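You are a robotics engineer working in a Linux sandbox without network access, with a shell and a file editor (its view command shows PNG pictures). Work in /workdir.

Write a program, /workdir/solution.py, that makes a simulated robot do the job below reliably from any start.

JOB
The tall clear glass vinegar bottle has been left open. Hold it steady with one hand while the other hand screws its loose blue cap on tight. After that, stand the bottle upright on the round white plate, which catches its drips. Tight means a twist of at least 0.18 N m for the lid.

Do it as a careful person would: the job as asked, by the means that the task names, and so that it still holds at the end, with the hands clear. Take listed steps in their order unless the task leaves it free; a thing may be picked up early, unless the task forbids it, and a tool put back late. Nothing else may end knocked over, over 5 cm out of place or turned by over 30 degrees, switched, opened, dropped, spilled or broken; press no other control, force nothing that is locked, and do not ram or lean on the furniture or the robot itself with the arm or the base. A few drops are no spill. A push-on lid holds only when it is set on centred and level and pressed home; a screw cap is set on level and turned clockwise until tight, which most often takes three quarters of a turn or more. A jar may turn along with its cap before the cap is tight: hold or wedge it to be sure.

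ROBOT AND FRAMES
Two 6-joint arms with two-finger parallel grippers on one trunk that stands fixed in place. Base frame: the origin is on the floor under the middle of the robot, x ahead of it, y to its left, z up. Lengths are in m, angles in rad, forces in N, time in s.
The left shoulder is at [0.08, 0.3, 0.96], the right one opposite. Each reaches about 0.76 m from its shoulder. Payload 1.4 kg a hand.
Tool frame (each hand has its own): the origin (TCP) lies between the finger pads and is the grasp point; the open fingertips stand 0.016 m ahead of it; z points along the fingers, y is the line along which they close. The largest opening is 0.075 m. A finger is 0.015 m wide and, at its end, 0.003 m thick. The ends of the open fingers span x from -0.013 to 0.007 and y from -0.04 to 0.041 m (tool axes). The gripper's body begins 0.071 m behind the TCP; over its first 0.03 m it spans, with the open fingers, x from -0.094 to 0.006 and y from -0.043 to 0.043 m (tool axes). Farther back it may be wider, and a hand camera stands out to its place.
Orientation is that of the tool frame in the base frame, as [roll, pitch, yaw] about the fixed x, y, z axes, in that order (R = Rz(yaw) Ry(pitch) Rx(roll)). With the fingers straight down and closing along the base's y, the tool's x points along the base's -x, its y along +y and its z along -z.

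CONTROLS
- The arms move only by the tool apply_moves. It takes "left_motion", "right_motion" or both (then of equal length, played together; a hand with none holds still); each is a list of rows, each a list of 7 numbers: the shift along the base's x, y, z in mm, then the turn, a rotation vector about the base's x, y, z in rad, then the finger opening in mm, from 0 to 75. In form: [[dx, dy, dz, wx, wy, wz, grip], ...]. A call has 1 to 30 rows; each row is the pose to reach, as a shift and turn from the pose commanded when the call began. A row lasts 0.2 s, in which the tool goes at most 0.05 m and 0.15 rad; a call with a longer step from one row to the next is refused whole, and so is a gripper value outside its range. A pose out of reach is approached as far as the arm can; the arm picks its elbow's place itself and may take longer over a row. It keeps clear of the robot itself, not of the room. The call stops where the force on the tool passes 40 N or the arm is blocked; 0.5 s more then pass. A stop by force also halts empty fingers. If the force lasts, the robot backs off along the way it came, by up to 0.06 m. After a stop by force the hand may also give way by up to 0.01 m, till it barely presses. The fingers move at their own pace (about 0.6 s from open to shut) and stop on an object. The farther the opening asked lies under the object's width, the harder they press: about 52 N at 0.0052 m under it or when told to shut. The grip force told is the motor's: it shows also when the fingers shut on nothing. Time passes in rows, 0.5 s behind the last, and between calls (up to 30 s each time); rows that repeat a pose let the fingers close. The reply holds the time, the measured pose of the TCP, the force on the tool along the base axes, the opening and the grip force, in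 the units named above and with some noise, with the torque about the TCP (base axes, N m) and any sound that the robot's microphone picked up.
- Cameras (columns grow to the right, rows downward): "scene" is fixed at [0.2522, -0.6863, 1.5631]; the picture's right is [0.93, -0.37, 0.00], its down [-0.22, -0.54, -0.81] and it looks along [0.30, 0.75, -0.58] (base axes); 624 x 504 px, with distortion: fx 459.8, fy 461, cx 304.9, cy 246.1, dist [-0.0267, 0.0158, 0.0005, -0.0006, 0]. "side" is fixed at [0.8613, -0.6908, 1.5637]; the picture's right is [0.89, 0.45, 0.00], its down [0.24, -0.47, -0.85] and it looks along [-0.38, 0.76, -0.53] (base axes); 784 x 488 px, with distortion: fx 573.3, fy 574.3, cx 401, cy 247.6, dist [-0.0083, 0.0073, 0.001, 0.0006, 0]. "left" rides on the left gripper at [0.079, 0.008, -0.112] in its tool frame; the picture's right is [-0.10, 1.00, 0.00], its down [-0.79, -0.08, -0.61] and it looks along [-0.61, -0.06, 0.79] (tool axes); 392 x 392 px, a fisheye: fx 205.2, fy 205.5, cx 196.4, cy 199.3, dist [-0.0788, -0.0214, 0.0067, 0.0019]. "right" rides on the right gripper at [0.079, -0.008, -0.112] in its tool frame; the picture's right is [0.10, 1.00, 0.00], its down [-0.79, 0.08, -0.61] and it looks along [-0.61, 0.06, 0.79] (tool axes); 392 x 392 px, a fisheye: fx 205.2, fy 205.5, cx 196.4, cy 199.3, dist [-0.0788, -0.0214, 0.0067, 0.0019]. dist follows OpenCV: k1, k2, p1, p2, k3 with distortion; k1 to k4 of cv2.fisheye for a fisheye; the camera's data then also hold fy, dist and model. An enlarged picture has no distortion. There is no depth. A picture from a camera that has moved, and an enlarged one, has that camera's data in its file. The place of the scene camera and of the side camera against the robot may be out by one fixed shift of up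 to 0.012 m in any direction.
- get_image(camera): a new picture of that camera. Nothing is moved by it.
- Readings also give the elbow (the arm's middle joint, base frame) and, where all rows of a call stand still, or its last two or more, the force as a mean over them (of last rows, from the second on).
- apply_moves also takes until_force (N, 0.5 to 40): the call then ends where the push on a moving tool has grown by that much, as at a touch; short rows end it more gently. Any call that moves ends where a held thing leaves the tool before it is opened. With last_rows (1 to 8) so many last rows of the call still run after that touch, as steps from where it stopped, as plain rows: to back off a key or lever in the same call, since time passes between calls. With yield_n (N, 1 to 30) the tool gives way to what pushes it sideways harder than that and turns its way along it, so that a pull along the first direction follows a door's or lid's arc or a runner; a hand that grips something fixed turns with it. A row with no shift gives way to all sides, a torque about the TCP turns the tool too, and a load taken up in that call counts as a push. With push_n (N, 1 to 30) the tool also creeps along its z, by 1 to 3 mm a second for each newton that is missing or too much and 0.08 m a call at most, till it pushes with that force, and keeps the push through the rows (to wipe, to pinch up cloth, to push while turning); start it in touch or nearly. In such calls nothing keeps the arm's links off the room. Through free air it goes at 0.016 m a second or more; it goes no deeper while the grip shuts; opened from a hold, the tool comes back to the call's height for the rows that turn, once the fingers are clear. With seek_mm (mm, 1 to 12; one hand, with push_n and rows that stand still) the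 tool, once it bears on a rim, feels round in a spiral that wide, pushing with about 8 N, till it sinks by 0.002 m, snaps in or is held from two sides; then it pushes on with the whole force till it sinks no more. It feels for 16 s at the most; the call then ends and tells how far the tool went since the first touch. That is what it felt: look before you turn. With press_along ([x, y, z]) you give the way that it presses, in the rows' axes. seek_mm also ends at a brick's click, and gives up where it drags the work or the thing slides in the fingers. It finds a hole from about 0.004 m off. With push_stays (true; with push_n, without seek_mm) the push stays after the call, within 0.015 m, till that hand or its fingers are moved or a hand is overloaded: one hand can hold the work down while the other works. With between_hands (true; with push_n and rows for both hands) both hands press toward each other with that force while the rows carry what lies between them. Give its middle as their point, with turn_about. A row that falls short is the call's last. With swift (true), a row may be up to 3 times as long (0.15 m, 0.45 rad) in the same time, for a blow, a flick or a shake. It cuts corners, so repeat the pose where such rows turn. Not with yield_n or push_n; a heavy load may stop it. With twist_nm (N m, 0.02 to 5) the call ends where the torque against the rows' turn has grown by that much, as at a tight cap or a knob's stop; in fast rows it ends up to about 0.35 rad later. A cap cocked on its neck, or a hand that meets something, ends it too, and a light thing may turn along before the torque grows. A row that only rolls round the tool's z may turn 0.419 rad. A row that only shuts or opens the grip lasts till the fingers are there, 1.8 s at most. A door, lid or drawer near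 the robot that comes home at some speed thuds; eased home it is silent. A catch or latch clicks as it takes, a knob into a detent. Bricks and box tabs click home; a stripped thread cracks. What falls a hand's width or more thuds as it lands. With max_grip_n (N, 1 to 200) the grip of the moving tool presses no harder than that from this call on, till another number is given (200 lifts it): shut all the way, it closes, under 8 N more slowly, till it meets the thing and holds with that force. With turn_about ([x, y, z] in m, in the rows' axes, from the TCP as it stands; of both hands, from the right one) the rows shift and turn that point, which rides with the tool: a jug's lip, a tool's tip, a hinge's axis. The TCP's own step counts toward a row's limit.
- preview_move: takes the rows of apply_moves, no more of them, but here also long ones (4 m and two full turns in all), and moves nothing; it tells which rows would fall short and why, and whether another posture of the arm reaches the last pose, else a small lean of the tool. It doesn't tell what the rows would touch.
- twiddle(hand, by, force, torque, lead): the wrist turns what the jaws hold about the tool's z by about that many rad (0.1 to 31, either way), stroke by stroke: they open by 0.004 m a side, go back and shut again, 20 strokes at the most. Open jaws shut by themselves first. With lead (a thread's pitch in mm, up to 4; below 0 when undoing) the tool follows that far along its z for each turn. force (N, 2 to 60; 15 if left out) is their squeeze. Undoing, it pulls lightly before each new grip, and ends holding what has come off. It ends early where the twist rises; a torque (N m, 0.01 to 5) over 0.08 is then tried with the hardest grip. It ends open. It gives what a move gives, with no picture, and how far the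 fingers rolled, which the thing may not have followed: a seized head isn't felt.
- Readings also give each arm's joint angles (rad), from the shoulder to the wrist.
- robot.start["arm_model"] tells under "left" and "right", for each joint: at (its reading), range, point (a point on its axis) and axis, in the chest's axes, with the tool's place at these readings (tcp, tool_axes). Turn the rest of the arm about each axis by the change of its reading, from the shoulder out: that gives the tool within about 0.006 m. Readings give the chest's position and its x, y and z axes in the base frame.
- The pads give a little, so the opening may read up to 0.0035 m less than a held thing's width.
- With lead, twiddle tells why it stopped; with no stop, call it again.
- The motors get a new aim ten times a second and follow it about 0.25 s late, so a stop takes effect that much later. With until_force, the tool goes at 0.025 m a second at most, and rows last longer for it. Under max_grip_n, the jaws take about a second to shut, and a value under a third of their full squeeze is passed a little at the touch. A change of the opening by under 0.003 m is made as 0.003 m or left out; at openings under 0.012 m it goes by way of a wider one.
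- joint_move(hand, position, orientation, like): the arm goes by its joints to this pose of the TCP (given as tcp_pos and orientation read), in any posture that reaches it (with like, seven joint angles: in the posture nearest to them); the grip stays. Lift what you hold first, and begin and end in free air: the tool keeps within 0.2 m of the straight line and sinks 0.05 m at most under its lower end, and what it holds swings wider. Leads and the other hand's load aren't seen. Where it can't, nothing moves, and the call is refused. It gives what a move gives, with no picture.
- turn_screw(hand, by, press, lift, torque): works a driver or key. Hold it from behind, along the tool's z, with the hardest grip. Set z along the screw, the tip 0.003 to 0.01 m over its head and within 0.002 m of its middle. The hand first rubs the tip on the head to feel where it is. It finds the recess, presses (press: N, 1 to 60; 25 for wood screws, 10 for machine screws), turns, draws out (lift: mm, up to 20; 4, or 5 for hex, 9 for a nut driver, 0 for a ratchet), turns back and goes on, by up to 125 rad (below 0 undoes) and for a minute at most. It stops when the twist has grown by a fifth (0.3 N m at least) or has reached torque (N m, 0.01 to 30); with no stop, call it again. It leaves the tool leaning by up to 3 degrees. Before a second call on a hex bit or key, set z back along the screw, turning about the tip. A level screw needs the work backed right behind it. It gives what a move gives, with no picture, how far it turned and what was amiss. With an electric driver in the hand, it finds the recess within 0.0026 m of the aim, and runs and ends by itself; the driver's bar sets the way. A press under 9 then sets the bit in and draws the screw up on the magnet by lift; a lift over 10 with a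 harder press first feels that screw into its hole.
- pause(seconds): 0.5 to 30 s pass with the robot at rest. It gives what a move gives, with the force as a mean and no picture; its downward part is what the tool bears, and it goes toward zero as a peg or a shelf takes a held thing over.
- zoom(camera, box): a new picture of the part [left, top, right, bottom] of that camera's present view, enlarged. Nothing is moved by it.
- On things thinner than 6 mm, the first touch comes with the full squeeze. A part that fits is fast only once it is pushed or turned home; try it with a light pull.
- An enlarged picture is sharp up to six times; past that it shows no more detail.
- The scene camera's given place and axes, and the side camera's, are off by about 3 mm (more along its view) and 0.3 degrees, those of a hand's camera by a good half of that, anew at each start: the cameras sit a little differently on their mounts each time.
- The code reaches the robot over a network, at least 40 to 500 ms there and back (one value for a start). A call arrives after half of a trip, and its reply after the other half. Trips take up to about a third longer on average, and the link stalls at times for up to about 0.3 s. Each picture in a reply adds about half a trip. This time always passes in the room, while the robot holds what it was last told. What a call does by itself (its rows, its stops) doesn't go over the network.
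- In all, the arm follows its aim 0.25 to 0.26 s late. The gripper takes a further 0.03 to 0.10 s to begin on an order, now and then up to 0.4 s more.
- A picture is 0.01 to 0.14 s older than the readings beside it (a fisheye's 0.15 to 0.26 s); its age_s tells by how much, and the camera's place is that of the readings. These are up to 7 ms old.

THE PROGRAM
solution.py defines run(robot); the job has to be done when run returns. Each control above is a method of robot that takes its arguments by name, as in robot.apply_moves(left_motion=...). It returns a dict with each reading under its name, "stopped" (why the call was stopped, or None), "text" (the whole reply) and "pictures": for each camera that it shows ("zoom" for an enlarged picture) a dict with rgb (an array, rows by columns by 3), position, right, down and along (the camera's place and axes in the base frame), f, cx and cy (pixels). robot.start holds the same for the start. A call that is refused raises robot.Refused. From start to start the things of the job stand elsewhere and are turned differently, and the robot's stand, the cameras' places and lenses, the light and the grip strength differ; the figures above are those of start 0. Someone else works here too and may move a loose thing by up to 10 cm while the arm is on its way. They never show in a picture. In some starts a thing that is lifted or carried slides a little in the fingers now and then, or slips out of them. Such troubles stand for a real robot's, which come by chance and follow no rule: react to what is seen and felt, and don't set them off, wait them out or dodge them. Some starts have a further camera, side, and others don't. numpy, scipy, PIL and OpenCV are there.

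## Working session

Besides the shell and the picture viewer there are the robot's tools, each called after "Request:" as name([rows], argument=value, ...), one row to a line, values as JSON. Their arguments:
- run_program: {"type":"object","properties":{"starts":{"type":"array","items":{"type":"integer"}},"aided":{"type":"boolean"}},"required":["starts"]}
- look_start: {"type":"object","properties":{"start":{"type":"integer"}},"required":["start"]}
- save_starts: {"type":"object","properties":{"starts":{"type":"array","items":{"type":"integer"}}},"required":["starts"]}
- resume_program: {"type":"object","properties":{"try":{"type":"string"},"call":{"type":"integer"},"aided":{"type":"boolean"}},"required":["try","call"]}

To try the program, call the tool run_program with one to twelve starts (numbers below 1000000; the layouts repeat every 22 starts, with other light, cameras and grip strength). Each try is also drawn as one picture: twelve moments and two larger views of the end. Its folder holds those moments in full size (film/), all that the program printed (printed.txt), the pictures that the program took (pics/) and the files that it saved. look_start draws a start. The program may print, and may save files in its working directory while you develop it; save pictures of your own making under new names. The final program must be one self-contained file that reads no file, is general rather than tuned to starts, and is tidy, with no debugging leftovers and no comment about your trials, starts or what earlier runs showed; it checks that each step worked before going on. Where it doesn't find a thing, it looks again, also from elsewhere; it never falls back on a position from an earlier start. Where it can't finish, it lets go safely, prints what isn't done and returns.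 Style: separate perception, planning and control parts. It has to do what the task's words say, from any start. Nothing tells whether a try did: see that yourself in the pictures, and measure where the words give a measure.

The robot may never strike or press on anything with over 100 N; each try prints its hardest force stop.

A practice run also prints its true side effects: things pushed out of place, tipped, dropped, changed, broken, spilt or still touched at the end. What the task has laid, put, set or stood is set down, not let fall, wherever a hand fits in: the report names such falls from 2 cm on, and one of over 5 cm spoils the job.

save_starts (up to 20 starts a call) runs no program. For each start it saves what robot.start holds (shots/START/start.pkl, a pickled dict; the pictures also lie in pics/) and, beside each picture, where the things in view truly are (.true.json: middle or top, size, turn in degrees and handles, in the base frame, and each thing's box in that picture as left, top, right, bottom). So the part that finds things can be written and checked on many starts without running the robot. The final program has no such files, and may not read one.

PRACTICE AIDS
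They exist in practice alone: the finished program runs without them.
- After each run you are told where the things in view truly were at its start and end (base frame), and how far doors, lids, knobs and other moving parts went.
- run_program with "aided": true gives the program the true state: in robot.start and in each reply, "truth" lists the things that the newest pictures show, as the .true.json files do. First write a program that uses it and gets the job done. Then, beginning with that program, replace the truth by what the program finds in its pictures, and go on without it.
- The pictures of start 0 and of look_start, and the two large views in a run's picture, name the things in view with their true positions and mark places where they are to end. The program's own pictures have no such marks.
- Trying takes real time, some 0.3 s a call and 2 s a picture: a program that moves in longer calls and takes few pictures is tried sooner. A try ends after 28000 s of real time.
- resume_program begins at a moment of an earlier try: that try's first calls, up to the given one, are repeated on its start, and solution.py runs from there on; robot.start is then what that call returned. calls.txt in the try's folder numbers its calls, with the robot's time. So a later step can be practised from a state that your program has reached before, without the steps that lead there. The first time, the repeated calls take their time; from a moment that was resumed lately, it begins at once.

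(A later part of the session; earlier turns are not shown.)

```bash
cd /workdir && cat src/d_control.py dev/harness.py dev/build.sh
```

```text
# ======================================================================================
# Control
# ======================================================================================


class Setback(Exception):
    """A step did not work; it may be tried again."""


class Blocked(Setback):
    """A move ended with the hand too far from its aim."""


def needed(value, lack):
    if value is None:
        raise Setback(lack)
    return value


class Link:
    """The robot's moves, and the readings of the latest one."""

    def __init__(self, robot):
        self.robot, self.readings = robot, robot.start

    def play(self, side, rows, **options):
        self.readings = self.robot.apply_moves(**{side + "_motion": rows}, **options)
        return self.readings["stopped"]


class Calibration:
    """A Kalman filter for the offsets between an arm's read joint angles and its true ones.

    Its state: six offsets, then the foot of the upright thing that the hand's camera watches.
    """

    SPREAD = np.radians([0.7, 0.7, 0.7, 3.5, 3.0, 3.0])
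    DRIFT = np.radians([0.1, 0.2, 0.2, 0.5, 0.5, 0.5])   # for each radian that the joints move

    def __init__(self, linkage):
        self.linkage = linkage
        self.state = np.zeros(9)
        self.covariance = np.diag(np.append(self.SPREAD, [1.0, 1.0, 1.0]) ** 2)
        self.joints = None

    @property
    def offsets(self):
        return self.state[:6]

    @property
    def foot(self):
        return self.state[6:].copy()

    def watch(self, place, spread):
        """Begin anew on the leading coordinates of the watched foot that `place` gives."""
        for index, value in enumerate(place, 6):
            self.state[index] = value
            self.covariance[index] = self.covariance[:, index] = 0
            self.covariance[index, index] = spread ** 2

    def slopes(self, joints, point):
        """How the misfit of a seen point and of the seen vertical change with the state."""
        tool, motions = self.linkage.tool(joints + self.offsets)
        shifts = motions[:3] + np.cross(motions[3:].T, point - tool.origin).T
        return np.block([[shifts, -np.eye(3)], [np.cross(motions[3:].T, UP).T[:2], np.zeros((2, 3))]])

    def doubt(self, joints):
        """Standard deviations of where the watched foot will be seen."""
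        slopes = self.slopes(joints, self.foot)[:3]
        return np.sqrt(np.diag(slopes @ self.covariance @ slopes.T))

    def learn(self, joints, in_tool, height, noise, lean_noise):
        """Take in a thing's pose in the tool's frame, as measured `height` up its axis."""
        if self.joints is not None:
            self.covariance[:6, :6] += np.diag(self.DRIFT ** 2 * length(joints - self.joints))
        self.joints = joints
        seen = self.linkage.tool(joints + self.offsets)[0].carry(in_tool)
        misfit = np.append(seen.at(height) - self.foot - height * UP, seen.axis[:2])
        slopes = self.slopes(joints, seen.at(height))
        noises = np.diag([noise ** 2] * 3 + [lean_noise ** 2] * 2)
        expected = slopes @ self.covariance @ slopes.T + noises
        if misfit[:2] @ np.linalg.solve(expected[:2, :2], misfit[:2]) > 12:
            self.watch(self.foot[:2], 0.1)
            expected = slopes @ self.covariance @ slopes.T + noises
        gain = self.covariance @ slopes.T @ np.linalg.inv(expected)
        self.state = self.state - gain @ misfit
        self.covariance = self.covariance - gain @ expected @ gain.T


class Arm:
    """Moves one hand to true poses, making up for its joints' offsets, sag and friction."""

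    ROW_TIME = 0.2
    STIFFNESS = np.array([80.0, 80.0, 80.0, 10.0, 10.0, 10.0])     # N m per rad
    FRICTION = np.array([3.5, 13.0, 9.0, 8.0, 5.0, 5.0]) * 1e-3    # lag of a sliding joint, rad
    REVERSAL = np.array([6.0, 2.5, 6.0, 8.0, 8.0, 6.0]) * 1e-3     # travel over which that lag turns round

    def __init__(self, link, side):
        self.link, self.side = link, side
        shoulder = np.array([0.06, 0.3 if side == "left" else -0.3, 0.0])
        self.linkage = Linkage(np.array(link.readings["chest position"]) + shoulder)
        self.calibration = Calibration(self.linkage)
        self.aim = self.read_pose       # the pose last commanded
        self.sag = np.zeros(6)          # the joints' steady lag behind their aim
        self.drag = np.zeros(6)         # -1 to 1: the way in which friction holds each joint back
        self.force = ZERO               # what the hand is to push with
        self.opening = WIDE_OPEN

    def reading(self, name):
        return self.link.readings[f"{self.side}_{name}"]

    @property
    def read_pose(self):
        return Pose(np.array(self.reading("tcp_pos")),
                    Rotation.from_euler("xyz", self.reading("orientation")).as_matrix())

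    @property
    def joints(self):
        return self.linkage.joints(self.read_pose)

    @property
    def pose(self):
        return self.linkage.tool(self.joints + self.calibration.offsets)[0]

    @property
    def width(self):
        return self.reading("gripper_width")

    def joints_for(self, tool):
        return self.linkage.joints(tool) - self.calibration.offsets

    def slack(self, tools):
        """How far, in radians, the joints stay from their limits at these poses."""
        joints = np.array([self.joints_for(tool) for tool in tools])
        room = np.minimum(joints - Linkage.LOWEST, Linkage.HIGHEST - joints)
        room[:, 2] = np.minimum(0.5 * (joints[:, 2] - 0.22), room[:, 2])
        return float(room.min())

    def give(self, joints, force):
        """How far the joints yield when the hand pushes with this force."""
        return self.linkage.tool(joints)[1][:3].T @ force / self.STIFFNESS

    @property
    def softness(self):
        """How far the hand yields to each newton from above or below."""
        return float(self.linkage.tool(self.joints)[1][2] @ self.give(self.joints, UP))

    def press(self, newtons):
        """A downward push, lessened where it would take the aim so far that the arm counts as blocked."""
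        room = 0.055 - (self.pose.origin - self.read_pose.origin)[2]
        return -np.clip(room / self.softness, 0.3, newtons) * UP

    def route(self, goals, pivot, force, speed, turning):
        """Poses, a row apart, on which the point `pivot` of the tool goes straight to each goal in turn.

        Each comes with the share of the way to the first goal that is done.
        """
        route, start = [], self.pose
        for goal in goals:
            shift, turn = goal.place(pivot) - start.place(pivot), turn_between(start.axes, goal.axes)
            seconds = max(length(shift) / speed, length(turn) / turning, 0 if route else length(force - self.force) / 5)
            count, first = int(np.clip(np.ceil(seconds / self.ROW_TIME), 2, 24 - len(route))), not route
            for share in np.arange(1, count + 1) / count:
                axes = rotation(share * turn) @ start.axes
                route.append((Pose(start.place(pivot) + share * shift - axes @ pivot, axes), share if first else 1.0))
            start = goal
        return route

    def aims(self, route, force, ease):
        """The poses to command so that the hand follows a route, and the joints' drag at its end."""
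        joints, drag, aims = self.joints, self.drag.copy(), []
        strain = self.linkage.joints(self.aim) - joints - self.sag - self.FRICTION * drag - self.give(joints, self.force)
        for pose, share in route:
            step = self.joints_for(pose) - joints
            joints = joints + step
            drag += (np.sign(step) - drag) * (1 - np.exp(-np.abs(step) / self.REVERSAL))
            give = self.give(joints, self.force + share * (force - self.force))
            aims.append(joints + self.sag + self.FRICTION * drag + give + (1 - share) * strain)
        if ease:
            eased = aims[-1] + self.FRICTION * np.where(np.abs(give) > self.FRICTION, -0.5 * np.sign(give) - drag, 0)
            aims += [aims[-1], aims[-1], eased]
        return [self.linkage.tool(np.clip(aim, Linkage.LOWEST, Linkage.HIGHEST))[0] for aim in aims], drag

    def rows(self, aims):
        rows = []
        for last, aim in zip([self.aim] + aims, aims):
            shift, turn = aim.origin - last.origin, turn_between(last.axes, aim.axes)
            count = int(max(length(shift) / 0.045, length(turn) / 0.14)) + 1
            for share in np.arange(1, count + 1) / count:
                rows.append([*(1000 * (last.origin + share * shift - self.aim.origin)).tolist(),
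                             *turn_between(self.aim.axes, rotation(share * turn) @ last.axes).tolist(),
                             1000 * self.opening])
        return rows

    def move(self, goal=None, pivot=ZERO, force=None, via=(), speed=0.12, turning=0.45, rest=0,
             ease=False, free=True, **options):
        """Move straight to a goal, and end up pushing with `force`.

        With `ease`, the joints' friction is left to bear part of that force in the end.
        In `free` air, the lag that remains teaches the joints' sag.
        """
        before, force = self.joints, self.force if force is None else force
        aims, drag = self.aims(self.route([*via, goal or self.pose], pivot, force, speed, turning), force, ease)
        stopped = self.link.play(self.side, self.rows(aims + aims[-1:] * rest), **options)
        if stopped:
            self.aim, self.force, self.drag = self.read_pose, ZERO, np.zeros(6)
            raise (Blocked if "blocked" in stopped else Setback)(f"the {self.side} hand {stopped}")
        self.aim, self.force = aims[-1], force
        lag = self.linkage.joints(self.aim) - self.joints - self.give(self.joints, force)
        if free:
            travel = self.joints - before
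            moved = 1 - np.exp(-np.abs(travel) / self.REVERSAL)
            likely = np.where((np.abs(drag) > 0.9) & (np.abs(travel) > 0.03), drag,
                              self.drag + (np.sign(travel) - self.drag) * moved)
            self.sag += 0.5 * moved * (lag - self.sag - self.FRICTION * likely)
            self.sag += 0.5 * (np.clip(self.sag, lag - 1.15 * self.FRICTION, lag + 1.15 * self.FRICTION) - self.sag)
        self.drag = np.clip((lag - self.sag) / self.FRICTION, -1.15, 1.15)

    def settle(self, goal, tolerance=0.0015, tries=3, pivot=ZERO, **manner):
        """Move, and correct till the hand is there."""
        for _ in range(tries):
            self.move(goal, pivot, **manner)
            tool = self.pose
            if (length(tool.place(pivot) - goal.place(pivot)) < tolerance
                    and length(turn_between(tool.axes, goal.axes)) < 0.01 + 4 * tolerance):
                return

    def shut(self, squeeze):
        self.opening = 0.0
        self.move(rest=6, free=False, max_grip_n=squeeze)

    def open(self, opening):
        self.opening = opening
        self.move(force=ZERO, rest=3, free=False)


# ---- development harness ----
import pickle, traceback
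np.set_printoptions(precision=4, suppress=True, linewidth=200)
LOG = []; TRUTH = {}
class Spy:
    def __init__(s, robot):
        s.r = robot; s.start = dict(robot.start); s.Refused = robot.Refused; s.n = 0; s.last = robot.start
        if NO_SIDE: s.start['pictures'] = {k: v for k, v in s.start['pictures'].items() if k != 'side'}
        s.note(robot.start)
    def note(s, r):
        for t in r.get('truth', []) or []:
            if isinstance(t, dict): TRUTH[t['name']] = t
    def __getattr__(s, name):
        def call(**kw):
            r = getattr(s.r, name)(**kw); s.n += 1; s.note(r); CALLS[0] = s.n
            if 'clock' in r: s.last = r; CALLS[1] = r['clock']
            if r.get('stopped'): say('STOPPED', r['stopped'])
            for k in r:
                if 'sound' in k or 'heard' in k: say('SOUND', r[k])
            return r
        return call
CALLS = [0, 0]
def say(*a):
    with open('log.txt', 'a') as f: print(f'[{CALLS[0]} {CALLS[1]:.0f}s]', *a, file=f)
def mm(v): return np.round(np.asarray(v) * 1000, 1)
def dg(v): return np.degrees(v).round(1)
_look = Camera.look
def look(self, box=None):
    v = _look(self, box)
    LOG.append(dict(cam=self.name, pic=v.lens, pose=(v.pose.origin, v.pose.axes), gains=self.gains, truth=dict(TRUTH), n=CALLS[0], tag=str(CALLS[0]), fits=[],
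                    joints=self.arm.joints if self.arm else None, mount=(self.mount.origin, self.mount.axes) if self.arm else None))
    v.log = LOG[-1]
    return v
Camera.look = look
_fit = fit
def fit(view, shape, pose, slack, lean_spread=0.05, rounds=6):
    s = _fit(view, shape, pose, slack, lean_spread, rounds)
    if rounds > 2 and hasattr(view, 'log'): view.log['fits'].append((shape.name, s.pose.origin, s.pose.axes, s.support))
    return s
_find = Camera.find
NAMES = dict(cap='lid', held='lid', bottle='vinegar bottle', ring='vinegar bottle', label='vinegar bottle', plate='side plate')
def true_foot(name):
    t = TRUTH.get(NAMES[name])
    return None if t is None else np.array([*t['centre'][:2], t['foot_top_z'][0]])
def find(self, shape, middle, spread):
    s = _find(self, shape, middle, spread); T = true_foot(shape.name)
    say('find', self.name, shape.name, 'NONE' if s is None else f"{s.pose.origin} lean {dg(s.pose.axis[:2])} q {s.support:.2f} off {mm(s.pose.origin - middle)}" + ('' if T is None else f' err {mm(s.pose.origin - T)}'))
    return s
Camera.find = find
_learn = Calibration.learn
def learn(self, joints, in_tool, height, noise, lean_noise):
    seen = self.linkage.tool(joints + self.offsets)[0].carry(in_tool); m = seen.at(height) - self.foot - height * UP
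    _learn(self, joints, in_tool, height, noise, lean_noise)
    LOG[-1]['learn'] = (joints, in_tool.origin, in_tool.axes, height, noise, lean_noise)
    say('   learn misfit', mm(m), dg(seen.axis[:2]), 'offsets', dg(self.offsets), 'foot', self.foot)
Calibration.learn = learn
NO_SIDE = False
def _wrap(f):
    def run(robot):
        try: f(Spy(robot))
        except Exception: say(traceback.format_exc()); print('CRASH', traceback.format_exc()[-300:])
        finally: pickle.dump(LOG, open('log.pkl', 'wb'))
    return run
cd /workdir; cat src/*.py dev/harness.py > solution.py; echo "$1" >> solution.py; echo "run = _wrap(run)" >> solution.py; python3 -c "import solution"
```

```bash
cd /workdir && sed -n 222,352p src/e_job.py
```

```text
        bottle = self.held_foot
        if length(bottle - self.stood_at) > 0.005 or not can_work_at(self, other, bottle, self.heading, cap):
            spot = plan_work_spot(self, other, self.stood_at, cap, self.edge, self.obstacles(PLATE, CAP))
            say("work spot", spot, bottle)
            self.carry(needed(spot, "there is no room to work on the bottle"), HOLDING_HEADING)
            self.clasp(self.set_down(0.0), HOLDING_TILT, (0.0,))
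        self.move(force=self.press(1.5), free=False)
        self.scene.note(BOTTLE, self.held_foot - self.bias)

    def align_with_scene(self):
        """Renew the bias by where the fixed cameras see the capped bottle's top."""
        cap = self.held_foot + CAP_SEAT * UP
        seen = self.scene.see(CAP, cap - self.bias + (self.scene.height - self.floor) * UP)
        if seen is not None:
            self.bias = (cap - seen) * FLAT
        say("aligned", mm(self.bias), seen is not None)

    def withdraw(self):
        """Open the hand, which holds nothing, and take it home."""
        self.held = None
        if self.opening != WIDE_OPEN:
            self.open(WIDE_OPEN)
        if self.pose.origin[0] > 0.42:
            self.move(backed_off(self.pose, 0.08, 0.005), speed=0.04)
        self.go_to_lookout()

    def put_back(self):
        """Stand the bottle where it last stood, and let go."""
        if self.grips:
            if length(self.held_foot - self.stood_at) > 0.005:
                self.carry(self.stood_at, self.heading)
            self.set_down(self.stood_at[2] - self.floor)
        self.withdraw()


class CapState(Enum):
    """How far the cap has come; the values tell what is then still undone."""
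    LOOSE = "the cap is not on the bottle"
    IN_HAND = "the cap has not been set on the bottle"
    ON_NECK = "the cap is not tight"
    TIGHT = ""


class CapHand(Hand):
    """The right hand: fetches the cap and screws it on."""

    PIVOT_HEIGHT = 0.004
    CARRYING_SQUEEZE, SCREWING_SQUEEZE = 20, 35     # N
    GRIP_OVER_RING = 0.017
    FIRM_TWIST = 0.37                   # N m: twice what is asked, as the joints' friction blurs the readings
    SEATED_GAP = 0.0052                 # the most that a screwed-down cap's foot is seen above the ring

    def __init__(self, link, scene):
        super().__init__(link, "right", scene)
        self.cap = CapState.LOOSE
        self.heading = None             # at which the strokes begin
        self.taken_from = None          # the grip with which the cap was lifted off the counter

    @property
    def grips(self):
        return self.opening == 0 and 0.026 < self.width < 0.035

    def pinch(self, squeeze):
        self.shut(squeeze)
        say("pinch", self.width, self.reading("gripper_force"))
        if not self.grips:
            raise Setback("the fingers missed the cap")

    # --- Fetching the cap -------------------------------------------------------------

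    def steep_grip(self, cap):
        return plan_steep_grip(self, cap, self.obstacles(BOTTLE, PLATE))

    def level_grip(self, cap):
        return plan_level_grip(self, cap, self.edge, self.obstacles(BOTTLE, PLATE))

    def can_get_at_cap(self):
        return bool(self.level_grip(self.place_of(CAP)) or self.steep_grip(self.place_of(CAP)))

    def well_above(self, pose):
        """Far enough from a pose near the counter that the doubt about the hand's height does no harm."""
        return backed_off(pose, 0.055, 0.03 + 2 * self.calibration.doubt(self.joints_for(pose))[2])

    def bring_cap_to_edge(self):
        """Fetch the cap with a steep grip, and lay it down where a level hand can take it."""
        self.opening = CAP_OPEN
        self.watch(CAP, 0.008)
        self.sight(CAP)
        if self.level_grip(self.calibration.foot):
            return
        cap, grip = self.home_in(CAP, lambda foot: needed(self.steep_grip(foot), "no grip on the cap is free"),
                                 [lambda grip: self.well_above(backed_off(grip, 0.005, 0.018)),
                                  lambda grip: backed_off(grip, 0.005, 0.018)])
        foot = cap.foot(CAP.middle)
        place = needed(plan_staging(self, grip, foot, self.edge, self.obstacles(BOTTLE, PLATE)),
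                       "there is no room for the cap near the edge")
        say("steep", heading_of(grip), tilt_of(grip), place, "bias", mm(self.bias))
        self.settle(grip, speed=0.04, rest=1)
        self.pinch(self.CARRYING_SQUEEZE)
        grip = self.pose
        self.move(grip.shifted(CARRY_HEIGHT * UP), speed=0.04)
        self.settle(grip.shifted(place - foot + CARRY_HEIGHT * UP), tolerance=0.004, tries=2, speed=0.08)
        if not self.grips:
            raise Setback("the cap has left the hand")
        self.move(grip.shifted(place - foot - 0.002 * UP), force=self.press(1.5), speed=0.03, free=False, rest=1)
        self.scene.note(CAP, place - self.bias)
        self.open(CAP_OPEN)
        self.move(backed_off(self.pose, 0.015, 0.03), speed=0.05, rest=1)
        self.watch(CAP, 0.004)
        self.scene.note(CAP, needed(self.sight(CAP), "the cap is not where it was laid").origin - self.bias)

    def take_cap(self):
        """Lift the cap from near the edge with a level hand."""
        def looking_down(grip):
            return Pose(backed_off(grip, 0.015, 0.035).origin, grip.axes @ rotation([0, np.radians(20), 0]))

        cap, grip = self.home_in(CAP, lambda foot: needed(self.level_grip(foot), "the cap is too far from the edge"),
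                                 [lambda grip: self.well_above(looking_down(grip)), looking_down])
        self.move(grip.shifted(0.012 * UP), speed=0.05)
        self.settle(grip, speed=0.04, rest=1)
        self.pinch(self.CARRYING_SQUEEZE)
        self.taken_from, self.tilt = self.pose, LEVEL_TILT
        self.held = self.pose.relative(Pose.upright(cap.foot(CAP.middle)))
        self.cap = CapState.IN_HAND
        del self.scene.places["cap"]
        self.move(self.pose.shifted(0.09 * UP), speed=0.08, rest=1)
        self.check_grip(self.camera.look(self.camera.box_on(self.held_foot + CAP.middle * UP, 0.032)))

    def check_grip(self, view):
        """See how the cap now lies in the fingers, for it may have slid or tipped."""
        sighting = fit_around(view, HELD_CAP, self.pose.carry(self.held), 0.006)
```

```bash
cd /workdir && cat src/b_perception.py
```

```text
# ======================================================================================
# Perception
# ======================================================================================


def blueness(colours):
    return (colours[..., 2] - colours[..., 0]) / (colours[..., 2] + colours[..., 0] + 20)


def inkiness(colours):
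    """Blue and dark: holds also for the label's pale back, as it shows through the glass."""
    return blueness(colours) - 0.1 * np.log(np.maximum(colours.mean(-1) / 100, 1))


def redness(colours):
    return (colours[..., 0] - colours[..., 1]) / (colours[..., 0] + colours[..., 1] + 20)


def whiteness(colours):
    return 0.3 * np.log(colours.min(-1) + 10) - 1.3


def white_balance(picture):
    """Channel gains that make the room's light surfaces grey."""
    colours = picture["rgb"].reshape(-1, 3)
    light = colours[(colours.min(1) > 90) & (colours.max(1) < 245)]
    grey = np.median(light, 0) if len(light) > 500 else np.ones(3)
    return (grey.max() / grey).astype(np.float32)


def camera_pose(picture):
    return Pose(np.array(picture["position"], float),
                np.column_stack([picture["right"], picture["down"], picture["along"]]))


class View:
    """A picture with its camera's place and lens."""

    def __init__(self, picture, gains, pose):
        self.lens, self.pose, self.eye = picture, pose, pose.origin
        self.rgb = cv2.GaussianBlur(np.minimum(picture["rgb"] * gains, 255), (0, 0), 0.8)
        self.size = np.array(self.rgb.shape[1::-1])

    def project(self, points):
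        lens = self.lens
        x, y, z = np.moveaxis(self.pose.local(points), -1, 0)
        if lens.get("model") == "fisheye":
            radius = np.maximum(np.hypot(x, y), 1e-9)
            angle = np.arctan2(radius, z)
            scale = angle * np.polyval([*lens["dist"][::-1], 1], angle * angle) / radius
            x, y = x * scale, y * scale
        else:
            z = np.maximum(z, 1e-3)
            x, y = x / z, y / z
            if "dist" in lens:
                k1, k2, p1, p2, k3 = lens["dist"]
                r2 = np.minimum(x * x + y * y, 2.0)
                scale = np.polyval([k3, k2, k1, 1], r2)
                x, y = (x * scale + 2 * p1 * x * y + p2 * (r2 + 2 * x * x),
                        y * scale + 2 * p2 * x * y + p1 * (r2 + 2 * y * y))
        return np.stack([lens["cx"] + lens["f"] * x, lens["cy"] + lens.get("fy", lens["f"]) * y], -1)

    def pixels_per_metre(self, point):
        return self.lens["f"] / length(point - self.eye)

    def sample(self, image, pixels):
        """Values of an image of this view at a table of pixels; NaN outside the picture."""
        return cv2.remap(image, pixels.astype(np.float32), None, cv2.INTER_LINEAR, borderValue=(np.nan,) * 3)


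# --- Outlines: points on a thing's edges, and their outward normals in the picture ----


def hull_outline(view, pose, profile, count, span=np.pi):
    """The silhouette of a convex turned body, within `span` of the side that faces the eye."""
    pose = pose.facing(view.eye)
    angles = np.linspace(-np.pi, np.pi, 120, endpoint=False)
    surface = np.concatenate([circle(radius, angles, height) for radius, height in profile])
    pixels = view.project(pose.place(surface))
    hull = cv2.convexHull(pixels.astype(np.float32), returnPoints=False)[:, 0]
    hull = np.append(hull, hull[0])
    sides = np.diff(pixels[hull], axis=0)
    along = np.append(0, np.cumsum(np.linalg.norm(sides, axis=1)))
    stations = (np.arange(count) + 0.5) / count * along[-1]
    points = np.column_stack([np.interp(stations, along, column) for column in surface[hull].T])
    side = np.searchsorted(along, stations) - 1
    normals = unit(sides[side, ::-1] * [1, -1])
    normals *= np.sign(np.sum(normals * (pixels[hull[side]] - pixels.mean(0)), 1))[:, None]
    keep = np.abs(np.arctan2(points[:, 1], points[:, 0])) <= span
    return pose.place(points[keep]), normals[keep]


def curve_outline(view, pose, points, outward):
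    pixels = view.project(pose.place(points))
    normals = unit(np.gradient(pixels, axis=0)[:, ::-1] * [1, -1])
    outside = view.project(pose.place(points + 0.001 * outward)) - pixels
    return pose.place(points), normals * np.sign(np.sum(normals * outside, 1))[:, None]


def joined(*outlines):
    return tuple(np.concatenate(parts) for parts in zip(*outlines))


def cap_outline(view, pose):
    return hull_outline(view, pose, CAP_PROFILE, 120)


def held_cap_outline(view, pose):
    """Seen from below, without the far rim, which the bottle's neck may hide."""
    return hull_outline(view, pose, CAP_PROFILE, 120, np.radians(115))


def ring_outline(view, pose, count=120):
    radius, height = RING_PROFILE[0]
    if pose.local(view.eye)[2] > height:
        return hull_outline(view, pose, RING_PROFILE, count, np.radians(112))
    underside = circle(radius, np.linspace(-1.1, 1.1, count // 4), height)
    return joined(hull_outline(view, pose, RING_PROFILE, count, np.radians(92)),
                  curve_outline(view, pose.facing(view.eye), underside, -UP))


def behind_label(eye, points):
    """Whether the label on the near wall hides these points of the far wall (bottle's frame)."""
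    rays = points - eye
    to_other_wall = -2 * np.sum(points[:, :2] * rays[:, :2], 1) / np.sum(rays[:, :2] ** 2, 1)
    x, y, z = (points + rays * to_other_wall[:, None]).T
    return ((to_other_wall < -1e-3) & (LABEL_BOTTOM - 0.002 < z) & (z < LABEL_TOP + 0.002)
            & (np.abs(np.arctan2(y, x)) < LABEL_HALF_SPAN + 0.05))


def label_outline(view, pose):
    """The edges of the label's blue, also those seen from behind through the glass."""
    eye = pose.local(view.eye)
    bearing = np.arctan2(eye[1], eye[0])
    graze = np.arccos(min(LABEL_RADIUS / length(eye[:2]), 0.99))
    angles = np.linspace(-LABEL_HALF_SPAN, LABEL_HALF_SPAN, 48)[1:-1]
    heights = np.linspace(LABEL_BOTTOM + 0.012, LABEL_TOP - 0.012, 16)

    def face_on(angle):
        return np.abs(np.arccos(np.cos(angle - bearing)) - graze) > 0.35

    curves = [(circle(LABEL_RADIUS, angles, LABEL_BOTTOM), -UP, face_on(angles)),
              (circle(LABEL_RADIUS, angles, LABEL_TOP), UP, face_on(angles))]
    for side in (-1, 1):
        for angle in (side * PANEL_FROM, side * LABEL_HALF_SPAN):
            curves.append((circle(LABEL_RADIUS, angle, heights), circle(side, angle + np.pi / 2, 0), face_on(angle)))
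        flank = bearing + side * graze
        curves.append((circle(LABEL_RADIUS, flank, heights), circle(1, flank, 0), np.cos(flank) > np.cos(PANEL_FROM)))
    outlines = []
    for points, outward, shown in curves:
        keep = shown & ~behind_label(eye, points)
        outlines.append([part[keep] for part in curve_outline(view, pose, points, outward)])
    return joined(*outlines)


def bottle_outline(view, pose):
    return joined(label_outline(view, pose), ring_outline(view, pose, 56))


def plate_outline(view, pose):
    return hull_outline(view, pose, [(PLATE_RADIUS, PLATE_HEIGHT)], 120)


# --- Likeness: a quick score for many places, from probes on both sides of an edge ----


def cap_likeness(probe):
    around = np.linspace(-np.pi, np.pi, 12, endpoint=False)
    inside = probe(np.concatenate([circle(0.014, np.linspace(-0.8, 0.8, 3), 0.008), circle(0.008, around[::3], 0.015)]))
    outside = probe(circle(0.025, around, np.where(np.cos(around) > 0.3, -0.001, np.where(np.cos(around) < -0.3, 0.021, 0.009))))
    return np.clip(inside, -0.1, 0.3).mean(1) - 1.5 * np.clip(outside, 0, 0.3).mean(1)


def bottle_likeness(probe):
    def edge(inside, outside):
        inside = probe(inside)
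        return np.clip(np.minimum(inside - probe(outside), 2 * inside), -0.05, 0.2)

    columns = np.arcsin(np.linspace(-0.8, 0.8, 7))
    angles = np.concatenate([columns, np.pi - columns])
    heights = np.linspace(LABEL_BOTTOM, LABEL_TOP, 6)[1:-1]
    rims = [edge(circle(LABEL_RADIUS, angles, height - step), circle(LABEL_RADIUS, angles, height + step))
            .reshape(-1, 2, len(columns)).max(1) for height, step in ((LABEL_BOTTOM, -0.004), (LABEL_TOP, 0.004))]
    beside = probe(np.concatenate([circle(LABEL_RADIUS + 0.008, side * np.pi / 2, heights) for side in (-1, 1)]))
    shoulder = probe(circle(0.02, columns[::2], LABEL_TOP + 0.02))
    ring = probe(np.concatenate([circle(0.015, columns[1::2] * 2, RING_HEIGHT + k * 0.003) for k in (-1, 0, 1)]))
    return (np.minimum(*rims).mean(1) + 0.4 * np.clip(ring.max(1), 0, 0.15)
            - np.clip(beside, 0, 0.2).mean(1) - np.clip(shoulder, 0, 0.2).mean(1))


def plate_likeness(probe):
    around = np.linspace(-np.pi, np.pi, 24, endpoint=False)
    inside = probe(circle(PLATE_RADIUS - 0.009, around, PLATE_HEIGHT))
    return np.clip(inside - probe(circle(PLATE_RADIUS + 0.012, around, PLATE_HEIGHT)), -0.1, 0.25).mean(1)


@dataclass
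class Shape:
    """What a thing looks like, and how it is searched for."""
    name: str
    outline: Callable
    likeness: Callable
    tint: Callable      # tells the thing's colour from its surroundings
    least_tint: float
    middle: float       # height of the middle of the ball that holds it
    radius: float       # radius of that ball
    breadth: float      # its own radius about its axis
    least_support: float
    grain: float        # spacing of the places that a search tries
    yaws: int = 1       # how many turns about its axis look different


CAP = Shape("cap", cap_outline, cap_likeness, blueness, 0.06, 0.009, 0.02, CAP_RADIUS, 0.55, 0.004)
HELD_CAP = Shape("held cap", held_cap_outline, None, blueness, 0.06, 0.009, 0.02, CAP_RADIUS, 0.45, 0.004)
RING = Shape("ring", ring_outline, None, blueness, 0.04, RING_HEIGHT, 0.017, CAP_RADIUS, 0.4, 0.002)
BOTTLE = Shape("bottle", bottle_outline, bottle_likeness, inkiness, 0.0, 0.115, 0.12, BOTTLE_RADIUS, 0.52, 0.004, yaws=18)
LABEL = Shape("label", label_outline, None, inkiness, 0.0, 0.07, 0.065, BOTTLE_RADIUS, 0.4, 0.004)
PLATE = Shape("plate", plate_outline, plate_likeness, whiteness, 0.0, PLATE_HEIGHT, 0.1, PLATE_RADIUS, 0.4, 0.008)


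@dataclass
class Sighting:
    pose: Pose
    support: float      # the share of the outline that lies on edges of the picture


def likely_places(view, shape, low, high, count):
    """The places in the box from `low` to `high` where the picture looks most like the shape."""
    corners = box_corners(low, high)
    sight = Pose(view.eye, axes_around(unit(corners.mean(0) - view.eye), UP))
    near, far = sight.local(corners).min(0), sight.local(corners).max(0)
    near[2] = max(near[2], 0.08)
    layers = 2 + int(np.log(max(far[2] / near[2], 1)) * shape.radius / (1.5 * shape.grain))
    depths = np.geomspace(near[2], max(far[2], near[2]), max(layers, 2 + int(2 * (far[2] - near[2]) / min(high - low))))
    grid = np.meshgrid(np.arange(near[0], far[0], shape.grain), np.arange(near[1], far[1], shape.grain), depths)
    places = sight.place(np.stack(grid, -1).reshape(-1, 3))
    places = places[np.all((places >= low) & (places <= high), 1)]
    pixels = view.project(places + shape.middle * UP)
    places = places[np.all((pixels > 0) & (pixels < view.size), 1)]
    if len(places) == 0:
        return []
    blur = 0.3 * shape.grain * view.pixels_per_metre(corners.mean(0))
    tint = shape.tint(cv2.GaussianBlur(view.rgb, (0, 0), blur))

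    def scores_of(batch):
        toward = unit((view.eye - batch) * FLAT)
        axes = np.stack([toward, np.cross(UP, toward), np.broadcast_to(UP, toward.shape)], 1)
        return shape.likeness(lambda points: np.nan_to_num(
            view.sample(tint, view.project(batch[:, None] + points @ axes)), nan=-0.1))

    scores = np.concatenate([scores_of(batch) for batch in np.array_split(places, len(places) // 8000 + 1)])
    rays = unit(places + shape.middle * UP - view.eye)
    found = []
    while len(found) < count and scores.max() > 0.015:
        best = scores.argmax()
        found.append(places[best])
        scores[np.linalg.norm(rays - rays[best], axis=1) * length(places[best] - view.eye) < 3 * shape.grain] = -1
    return found


def find_edges(view, shape, pixels, normals, reach):
    """How far along each normal the picture steps out of the shape's colour, and whether it does."""
    steps = np.arange(-reach - 8, reach + 4.01, 0.5)
    line = pixels[:, None] + steps[:, None] * normals[:, None]
    sideways = normals[:, None, ::-1] * [1, -1]
    colours = sum(view.sample(view.rgb, line + k * sideways) for k in (-1, 0, 1)) / 3
    tint = shape.tint(colours)
    at = np.arange(15, len(steps) - 7)
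    change = np.nan_to_num(colours[:, at + 2] - colours[:, at - 2])
    strength = np.sqrt(np.sum(change ** 2, -1) + 2 * (change[..., 0] - change[..., 2]) ** 2)
    inside = maximum_filter1d(np.nan_to_num(tint, nan=-1), 13, axis=1)[:, at - 8]
    leaves = ((inside > shape.least_tint) & (inside - tint[:, at + 6] > np.maximum(0.04, 0.5 * inside))
              & (tint[:, at + 2] < tint[:, at - 2]) & (strength > 10))
    peaks = leaves[:, 1:-1] & (strength[:, 1:-1] >= strength[:, :-2]) & (strength[:, 1:-1] > strength[:, 2:])
    merit = np.where(peaks, strength[:, 1:-1] * np.exp(-0.5 * (steps[at][1:-1] / reach) ** 2), 0)
    best = merit.argmax(1) + 1
    before, peak, after = (strength[np.arange(len(pixels)), best + k] for k in (-1, 0, 1))
    offsets = steps[at][best] + 0.25 * (before - after) / np.minimum(before - 2 * peak + after, -1e-6)
    return offsets, merit.max(1) > 0


def fit(view, shape, pose, slack, lean_spread=0.05, rounds=6):
    """Move a pose, which may be out by `slack` metres, till the outline lies on the picture's edges."""
    expected_axis = pose.axis
    prior = np.diag(np.array([0.05, 0.05, 0.05, lean_spread, lean_spread, 0.1]) ** -2.0)
    widest = max(3.0, slack * view.pixels_per_metre(pose.at(shape.middle)))
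    support = 0.0
    for reach in np.geomspace(widest, 2.0, rounds):
        points, normals = shape.outline(view, pose)
        pixels = view.project(points)
        offsets, found = find_edges(view, shape, pixels, normals, reach)
        if found.sum() < 12:
            return Sighting(pose, 0.0)
        middle = pose.at(shape.middle)
        motions = [*np.eye(3), *(np.cross(axis, points - middle) for axis in pose.axes.T)]
        slopes = np.column_stack([np.sum((view.project(points + 1e-5 * motion) - pixels) * normals, 1) / 1e-5
                                  for motion in motions])[found]
        offsets = offsets[found]
        pull = prior @ np.concatenate([ZERO, np.cross(pose.axis, expected_axis) @ pose.axes])
        step = np.zeros(6)
        for width in np.geomspace(0.5 * reach, max(0.5, 0.05 * reach), 8):
            weighted = slopes.T / (1 + ((offsets - slopes @ step) / width) ** 2)
            step = np.linalg.solve(weighted @ slopes + prior, weighted @ offsets + pull)
        axes = pose.axes @ rotation(step[3:])
        pose = Pose(middle + step[:3] - shape.middle * axes[:, 2], axes)
        support = np.sum(np.abs(offsets - slopes @ step) < 1.0) / len(points)
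    return Sighting(pose, support)


def fit_upright(view, shape, place, slack, lean_spread=0.05):
    """Fit a thing that stands near `place`, turned any way about its axis."""
    poses = [Pose.upright(place, 2 * np.pi * k / shape.yaws) for k in range(shape.yaws)]
    if len(poses) > 1:
        rough = sorted((fit(view, shape, pose, slack, lean_spread, 2) for pose in poses), key=lambda s: -s.support)
        poses = [Pose(s.pose.origin, axes_around(UP, s.pose.axes[:, 0])) for s in rough[:3]]
    return max((fit(view, shape, pose, slack, lean_spread) for pose in poses), key=lambda s: s.support)


def fit_around(view, shape, pose, span):
    """Fit a small thing that may lie up to `span` from where it is expected."""
    middle = pose.at(shape.middle)
    sight = axes_around(unit(middle - view.eye), UP)
    steps = np.arange(-span, span + 1e-6, 0.001)
    shifts = np.stack(np.meshgrid(steps, steps), -1).reshape(-1, 2) @ sight[:, :2].T
    tint = np.clip(shape.tint(view.rgb), 0, 0.25)
    options = []
    for depth in np.arange(-(span // 0.012), span // 0.012 + 1) * 0.012:
        deeper = pose.shifted(depth * sight[:, 2])
        points, normals = shape.outline(view, deeper)
        pixels = view.project(points + shifts[:, None])
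        step = 0.001 * view.pixels_per_metre(middle) * normals
        contrast = np.nan_to_num(view.sample(tint, pixels - step) - view.sample(tint, pixels + step)).mean(1)
        options.append(fit(view, shape, deeper.shifted(shifts[contrast.argmax()]), 0.003))
    return max(options, key=lambda sighting: sighting.support)


def counter_edge(views, height):
    """The x of the red counter's front edge, or None."""
    xs, ys = np.arange(0.33, 0.76, 0.002), np.arange(-0.38, 0.1, 0.01)
    response = np.zeros(len(xs))
    for view in views:
        # From in front of the edge, the red ends at the underside of the slab.
        heights = height - COUNTER_THICKNESS * (view.eye[0] < xs)
        points = np.stack(np.broadcast_arrays(xs, ys[:, None], heights), -1)
        red = np.clip(view.sample(redness(view.rgb), view.project(points)), 0.02, 0.1)
        rise = np.nan_to_num(np.gradient(red, axis=1)).mean(0)
        response += np.convolve(rise, np.hanning(17), "same")
    return float(xs[response.argmax()]) if response.max() > 0.015 else None


class Camera:
    """Takes pictures with one camera, fixed or on an arm, and finds things in them."""

    def __init__(self, robot, name, arm=None):
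        self.robot, self.name, self.arm = robot, name, arm
        self.picture = robot.start["pictures"][name]
        self.gains = white_balance(self.picture)
        self.mount = arm.read_pose.relative(camera_pose(self.picture)) if arm else None
        self.shift = ZERO               # brings a fixed camera to agree with the other

    @property
    def pose(self):
        return self.arm.pose.carry(self.mount) if self.arm else camera_pose(self.picture).shifted(self.shift)

    def box_around(self, points):
        """The part of the picture that is worth enlarging to see these points, or None."""
        wide = View(self.picture, self.gains, self.pose)
        pixels = np.clip(wide.project(points), 0, wide.size)
        half = max(np.ptp(pixels, axis=0).max() / 2, wide.size.min() / 12)
        if half > 0.35 * wide.size.min():
            return None
        middle = np.clip((pixels.min(0) + pixels.max(0)) / 2, half, wide.size - half)
        if self.arm and length(np.abs(middle - wide.size / 2) + half) > 0.85 * wide.lens["f"]:
            return None
        return [int(side) for side in (*(middle - half), *(middle + half))]

    def look(self, box=None):
        """A new picture, of the whole view or of a box in it."""
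        if box:
            picture = self.robot.zoom(camera=self.name, box=box)["pictures"]["zoom"]
        else:
            picture = self.picture = self.robot.get_image(camera=self.name)["pictures"][self.name]
            self.gains = white_balance(picture)
        if self.arm:
            self.mount = self.arm.read_pose.relative(camera_pose(picture))
            return View(picture, self.gains, self.pose)
        return View(picture, self.gains, camera_pose(picture).shifted(self.shift))

    def box_on(self, centre, radius):
        across = axes_around(unit(centre - self.pose.origin), UP)
        return self.box_around(Pose(centre, across).place(circle(radius, np.arange(8) * np.pi / 4, 0)))

    def find(self, shape, middle, spread):
        """The best sighting of a thing that stands within `spread` (x, y, z) of `middle`, or None."""
        low, high = middle - spread, middle + spread
        margin = shape.breadth * FLAT
        wide_box = self.box_around(box_corners(low - margin, high + margin + 2 * shape.middle * UP))
        wide, best = self.look(wide_box), None
        for place in likely_places(wide, shape, low, high, 4):
            centre = place + shape.middle * UP
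            box = self.box_on(centre, 1.1 * shape.radius + 2 * shape.grain)
            closer = box and (not wide_box or wide_box[2] - wide_box[0] > 1.5 * (box[2] - box[0]))
            view = self.look(box) if closer else wide
            sighting = fit_upright(view, shape, place, 2 * shape.grain, 0.05 if self.arm else 0.01)
            beyond = np.abs(sighting.pose.origin - middle) - spread
            if beyond.max() < 0.03 * length(centre - view.eye) and sighting.pose.lean < 0.25:
                if sighting.support > (best.support if best else shape.least_support):
                    best = sighting
            if best and best.support > shape.least_support + 0.15:
                break
        return best


def foot_at_height(camera, shape, pose, height):
    """A seen thing's foot, moved along the line of sight to its known height."""
    ray = pose.at(shape.middle) - camera.pose.origin
    return pose.origin + ray * (height - pose.origin[2]) / ray[2]


SEARCH_MIDDLE, SEARCH_SPREAD = np.array([0.64, 0.02, 0.91]), np.array([0.23, 0.42, 0.05])  # all that is in reach
NEARBY = np.array([0.03, 0.03, 0.015])


class Scene:
    """Where the counter and the things on it were last seen, by the fixed cameras' reckoning."""

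    def __init__(self, fixed_cameras):
        self.cameras = fixed_cameras
        self.height, self.edge, self.places = None, None, {}

    def survey(self):
        """Look for everything.  What both cameras see aligns them; the things' feet give the counter's height."""
        shapes = (PLATE, BOTTLE, CAP)
        seen = [[camera.find(shape, SEARCH_MIDDLE, SEARCH_SPREAD) for shape in shapes] for camera in self.cameras]
        gaps = [first.pose.origin - last.pose.origin for first, last in zip(seen[0], seen[-1]) if first and last]
        gaps = [gap for gap in gaps if length(gap) < 0.045]
        half_gap = np.mean(gaps, 0) / 2 if gaps else ZERO
        found = []
        for camera, sightings, shift in zip(self.cameras, seen, (-half_gap, half_gap)):
            camera.shift = camera.shift + shift
            found += [(sighting.support, shape, camera, sighting.pose.shifted(shift))
                      for shape, sighting in zip(shapes, sightings) if sighting]
        if found:
            self.height = float(np.median([pose.origin[2] for *_, pose in found]))
        for _, shape, camera, pose in sorted(found, key=lambda entry: entry[0]):
            if abs(pose.origin[2] - self.height) < 0.025:
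                self.places[shape.name] = foot_at_height(camera, shape, pose, self.height)

    def see(self, shape, middle, spread=NEARBY):
        """The foot of a thing that is near `middle` and at its height, or None."""
        for camera in self.cameras:
            sighting = camera.find(shape, middle, spread)
            if sighting:
                return foot_at_height(camera, shape, sighting.pose, middle[2])
        return None

    def locate(self, shape, hand_cameras=()):
        """Look for a thing where it was, then all over the counter.  Tells whether it was seen."""
        middle, spread = SEARCH_MIDDLE * FLAT + self.height * UP, SEARCH_SPREAD * FLAT + NEARBY * UP
        place = self.see(shape, self.places[shape.name]) if shape.name in self.places else None
        if place is None:
            place = self.see(shape, middle, spread)
        for camera in hand_cameras:
            sighting = None if place is not None else camera.find(shape, middle, spread + 0.05 * UP)
            if sighting:
                place = sighting.pose.origin
        if place is not None:
            self.note(shape, place)
        return place is not None

    def note(self, shape, place):
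        self.places[shape.name] = place * FLAT + self.height * UP
```

```bash
cd /workdir && cat src/c_planning.py
```

```text
# ======================================================================================
# Planning
# ======================================================================================


def tool_axes(heading, tilt):
    """Fingers pointing toward `heading`, `tilt` up from straight down, closing level (degrees)."""
    heading, tilt = np.radians([heading, tilt])
    z = circle(np.sin(tilt), heading, -np.cos(tilt))
    y = circle(1, heading + np.pi / 2, 0)
    return np.column_stack([np.cross(y, z), y, z])


def heading_of(tool):
    return float(np.degrees(np.arctan2(tool.axis[1], tool.axis[0])))


def tilt_of(tool):
    """Also, for a held thing's pose in the tool's frame, the tool's tilt at which that thing is upright."""
    return float(np.degrees(np.arccos(-tool.axis[2])))


def ahead(tool):
    """The level direction in which a tool's fingers point."""
    return unit(tool.axis * FLAT)


class Linkage:
    """An arm's kinematics.  Joints: base, shoulder, elbow, wrist pitch, wrist yaw, roll."""

    SHOULDER, UPPER_ARM, FOREARM, WRIST, HAND, HAND_DROP = 0.02, 0.264, 0.2523, 0.0739, 0.1664, 0.0435
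    LOWEST = np.array([-2.5, -1.53, 0.1, -1.29, -1.53, -2.05])
    HIGHEST = np.array([2.5, 2.05, 2.8, 1.775, 1.53, 2.05])

    def __init__(self, base):
        self.base = base

    def joints(self, tool):
        x, _, z = tool.axes.T
        wrist = tool.origin - self.HAND * z - self.HAND_DROP * x - self.base
        swing = np.arctan2(wrist[1], wrist[0])
        outward = np.array([np.cos(swing), np.sin(swing), 0.0])
        yaw = np.arcsin(outward[0] * z[1] - outward[1] * z[0])
        pitch = np.arctan2(z @ outward, z[2]) % (2 * np.pi)
        out = wrist @ outward - self.SHOULDER - self.WRIST * np.sin(pitch)
        up = wrist[2] - self.WRIST * np.cos(pitch)
        a, b = self.UPPER_ARM, self.FOREARM
        elbow = np.arccos(np.clip((out * out + up * up - a * a - b * b) / (2 * a * b), -1, 1))
        shoulder = np.arctan2(out, up) - np.arctan2(b * np.sin(elbow), a + b * np.cos(elbow))
        unrolled = np.cos(pitch) * outward - np.sin(pitch) * UP
        roll = np.arctan2(-unrolled @ tool.axes[:, 1], unrolled @ x)
        return np.array([swing, shoulder, elbow, pitch - shoulder - elbow, yaw, roll])

    def tool(self, joints):
        """The tool's pose, and its shift and turn for each joint's motion (6 by 6)."""
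        swing, yaw, roll = joints[[0, 4, 5]]
        outward, across = circle(1, swing + np.array([0, np.pi / 2]), 0)
        pitches = np.cumsum(joints[1:4])[:, None]
        upper_arm, forearm, wrist_link = np.sin(pitches) * outward + np.cos(pitches) * UP
        shoulder = self.base + self.SHOULDER * outward
        elbow = shoulder + self.UPPER_ARM * upper_arm
        wrist = elbow + self.FOREARM * forearm
        hand = wrist + self.WRIST * wrist_link
        unrolled = np.cross(across, wrist_link)
        z = np.cos(yaw) * wrist_link + np.sin(yaw) * across
        x = np.cos(roll) * unrolled + np.sin(roll) * np.cross(z, unrolled)
        tool = Pose(hand + self.HAND * z + self.HAND_DROP * x, np.column_stack([x, np.cross(z, x), z]))
        axes = np.array([UP, across, across, across, -unrolled, z])
        pivots = np.array([self.base, shoulder, elbow, wrist, hand, hand])
        return tool, np.hstack([np.cross(axes, tool.origin - pivots), axes]).T


@dataclass
class Obstacle:
    """An upright cylinder on the counter."""
    foot: np.ndarray
    radius: float
    height: float

    def distance(self, points):
        offsets = np.atleast_2d(points) - self.foot
        return float(np.min(np.maximum(np.linalg.norm(offsets * FLAT, axis=-1) - self.radius,
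                                       offsets[..., 2] - self.height)))


CAMERA_SPOT, CAMERA_SIZE = np.array([0.079, 0.0, -0.112]), 0.014  # tool frame
FINGERTIP = np.array([0.007, 0.0, 0.016])                         # the tips' lower corner
WIDE_OPEN, CAP_OPEN, STROKE_OPEN = 0.075, 0.056, 0.046
LEVEL_TILT = 85
BOTTLE_GRIP_HEIGHT, CAP_GRIP_HEIGHT = 0.115, 0.012
GRIP_DEPTH = 0.004                                                # of a thing's axis behind the TCP
STAGING_INSET = 0.05                                              # of the cap from the counter's edge
STROKE = 48                                                       # degrees
HOLDING_HEADING, HOLDING_TILT = -50, 84                           # leave room for the screwing hand
CARRY_HEIGHT = 0.015


def hand_points(tool, opening):
    """Points on the outside of a hand and its camera."""
    half = opening / 2
    side = np.array([[0.007, half + 0.003, 0.016], [-0.013, half + 0.003, 0.016],
                     [0.007, half + 0.014, -0.02], [-0.05, half + 0.014, -0.02],
                     [0.006, half + 0.025, -0.06], [-0.094, half + 0.025, -0.06],
                     [0.006, 0.045, -0.1], [0.0, 0.045, -0.15], [0.0, 0.045, -0.2], [0.0, 0.045, -0.25],
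                     CAMERA_SPOT + [CAMERA_SIZE, 0.02, 0.0]])
    return tool.place(np.concatenate([side, side * [1, -1, 1]]))


def clearance(tools, opening, obstacles):
    points = np.concatenate([hand_points(tool, opening) for tool in tools])
    return min((obstacle.distance(points) for obstacle in obstacles), default=1.0)


def grip_on(foot, height, heading, tilt):
    axes = tool_axes(heading, tilt)
    return Pose(foot + height * UP + GRIP_DEPTH * unit(axes[:, 2] * FLAT), axes)


def backed_off(tool, back, up):
    return tool.shifted(up * UP - back * ahead(tool))


def cheapest(options):
    """The plan of the (cost, plan) pair that costs least, or None."""
    return min(options, key=lambda option: option[0], default=(0, None))[1]


def plan_steep_grip(arm, cap, obstacles):
    """A grip on a cap that lies far in on the counter.

    The hand slopes down so steeply that its camera stays above the counter.
    """
    options = []
    for tilt in range(46, 61, 2):
        tip_drop = -(tool_axes(0, tilt) @ FINGERTIP)[2]
        camera_drop = CAMERA_SIZE - (tool_axes(0, tilt) @ CAMERA_SPOT)[2]
        height = max(tip_drop + 0.003, camera_drop + 0.002)
        if height - tip_drop > CAP_HEIGHT - 0.006:
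            break
        for heading in range(-40, 81, 4):
            grip = grip_on(cap - 2 * GRIP_DEPTH * circle(1, np.radians(heading), 0), height, heading, tilt)
            path = [grip, backed_off(grip, 0.0, 0.015), backed_off(grip, 0.05, 0.04)]
            slack, room = arm.slack(path), clearance(path, CAP_OPEN, obstacles)
            if slack > 0 and room > 0.005:
                cost = (tilt - 46) / 5 + abs(heading - 15) / 60 + 0.05 / (slack + 0.03) + 0.03 / min(room, 0.04)
                options.append((cost, grip))
    return cheapest(options)


def plan_bottle_grip(arm, bottle, obstacles, stays):
    """A grip on the bottle's body; if the bottle `stays` there, one that is out of the other hand's way."""
    options = []
    for tilt in range(HOLDING_TILT, 94, 3):
        for heading in range(-70, 31, 4):
            grip = grip_on(bottle, BOTTLE_GRIP_HEIGHT, heading, tilt)
            path = [grip, backed_off(grip, 0.0, 0.015), backed_off(grip, 0.06, 0.01), backed_off(grip, 0.12, 0.03)]
            slack, room = arm.slack(path), clearance(path, WIDE_OPEN, obstacles)
            if slack > 0 and room > 0.002:
                awkward = (tilt - HOLDING_TILT) / 6 + abs(heading - HOLDING_HEADING) / (20 if stays else 100)
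                options.append((awkward + 0.15 / (slack + 0.03) + 0.01 / min(room, 0.03), grip))
    return cheapest(options)


def plan_strokes(arm, bottle):
    """The heading at which the screwing hand begins its strokes, or None."""
    for heading in range(70, 55, -2):
        if arm.slack([grip_on(bottle, BOTTLE_HEIGHT + rise, heading - turned, LEVEL_TILT)
                      for rise in (0.0, 0.035) for turned in (0, STROKE)]) > 0.12:
            return heading
    return None


def plan_staging(arm, grip, cap, edge, obstacles):
    """A place near the counter's edge where a level hand can take the cap.

    Level, the hand's camera hangs below the counter's top, so it has to stay in front of the edge.
    """
    options = []
    for y in np.arange(-0.36, -0.19, 0.02):
        place = np.array([edge + STAGING_INSET, y, cap[2]])
        carry = [grip.shifted(share * (place - cap) + CARRY_HEIGHT * UP) for share in np.linspace(0.3, 1, 4)]
        if (plan_level_grip(arm, place, edge, obstacles) and arm.slack(carry) > 0
                and clearance(carry, CAP_OPEN, obstacles) > 0.005):
            options.append((abs(y + 0.28), place))
    return cheapest(options)


def plan_level_grip(arm, cap, edge, obstacles):
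    """A level grip on a cap that lies near the counter's edge, or None."""
    options = []
    for heading in range(-20, 31, 5):
        grip = grip_on(cap, CAP_GRIP_HEIGHT, heading, LEVEL_TILT)
        path = [grip, backed_off(grip, 0.03, 0.06)]
        if (grip.place(CAMERA_SPOT)[0] < edge - 0.035 and arm.slack(path) > 0
                and clearance(path, CAP_OPEN, obstacles) > 0.02):
            options.append((abs(heading - 5), grip))
    return cheapest(options)


def can_work_at(left, right, bottle, heading, cap):
    """Whether the right hand can fetch the cap and screw it on while the left holds the bottle so."""
    first = plan_strokes(right, bottle)
    grips = [grip_on(bottle, BOTTLE_GRIP_HEIGHT + rise, heading, HOLDING_TILT) for rise in (0, 0.035)]
    return (first is not None and first - STROKE - heading > 55 and left.slack(grips) > 0.05
            and (cap is None or bottle[1] - cap[1] > 0.11))


def plan_work_spot(left, right, bottle, cap, edge, obstacles):
    """A free place for the bottle, near where it stands, at which both hands can work."""
    options = []
    for x in np.arange(max(edge + BOTTLE_RADIUS + 0.03, 0.55), 0.68, 0.015):
        for y in np.arange(-0.14, 0.12, 0.015):
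            spot = np.array([x, y, bottle[2]])
            grip = grip_on(spot, BOTTLE_GRIP_HEIGHT, HOLDING_HEADING, HOLDING_TILT)
            if (all(obstacle.distance(spot) > BOTTLE_RADIUS + 0.02 for obstacle in obstacles)
                    and clearance([grip], WIDE_OPEN, obstacles) > 0.002
                    and can_work_at(left, right, spot, HOLDING_HEADING, cap)):
                options.append((5 * length(spot - bottle) + (70 - plan_strokes(right, spot)) / 8, spot))
    return cheapest(options)


def plan_carry_height(start, end, obstacles):
    """How high over the counter to carry the bottle's foot."""
    way = np.linspace(start, end, 20)
    return CARRY_HEIGHT + max((obstacle.height for obstacle in obstacles
                               if obstacle.distance(way) < BOTTLE_RADIUS + 0.02), default=0.0)


def plan_heading_at(arm, place, heading, tilt):
    """The heading, as near to the given one as is handy, with which to stand the bottle at `place`."""
    options = []
    for turned_to in range(-70, 41, 5):
        grip = grip_on(place, BOTTLE_GRIP_HEIGHT, turned_to, tilt)
        slack = arm.slack([grip, backed_off(grip, 0.0, 0.03), backed_off(grip, 0.08, 0.01)])
        if slack > 0:
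            options.append((abs(turned_to - heading) / 100 + 0.2 / (slack + 0.05), turned_to))
    return cheapest(options)
```

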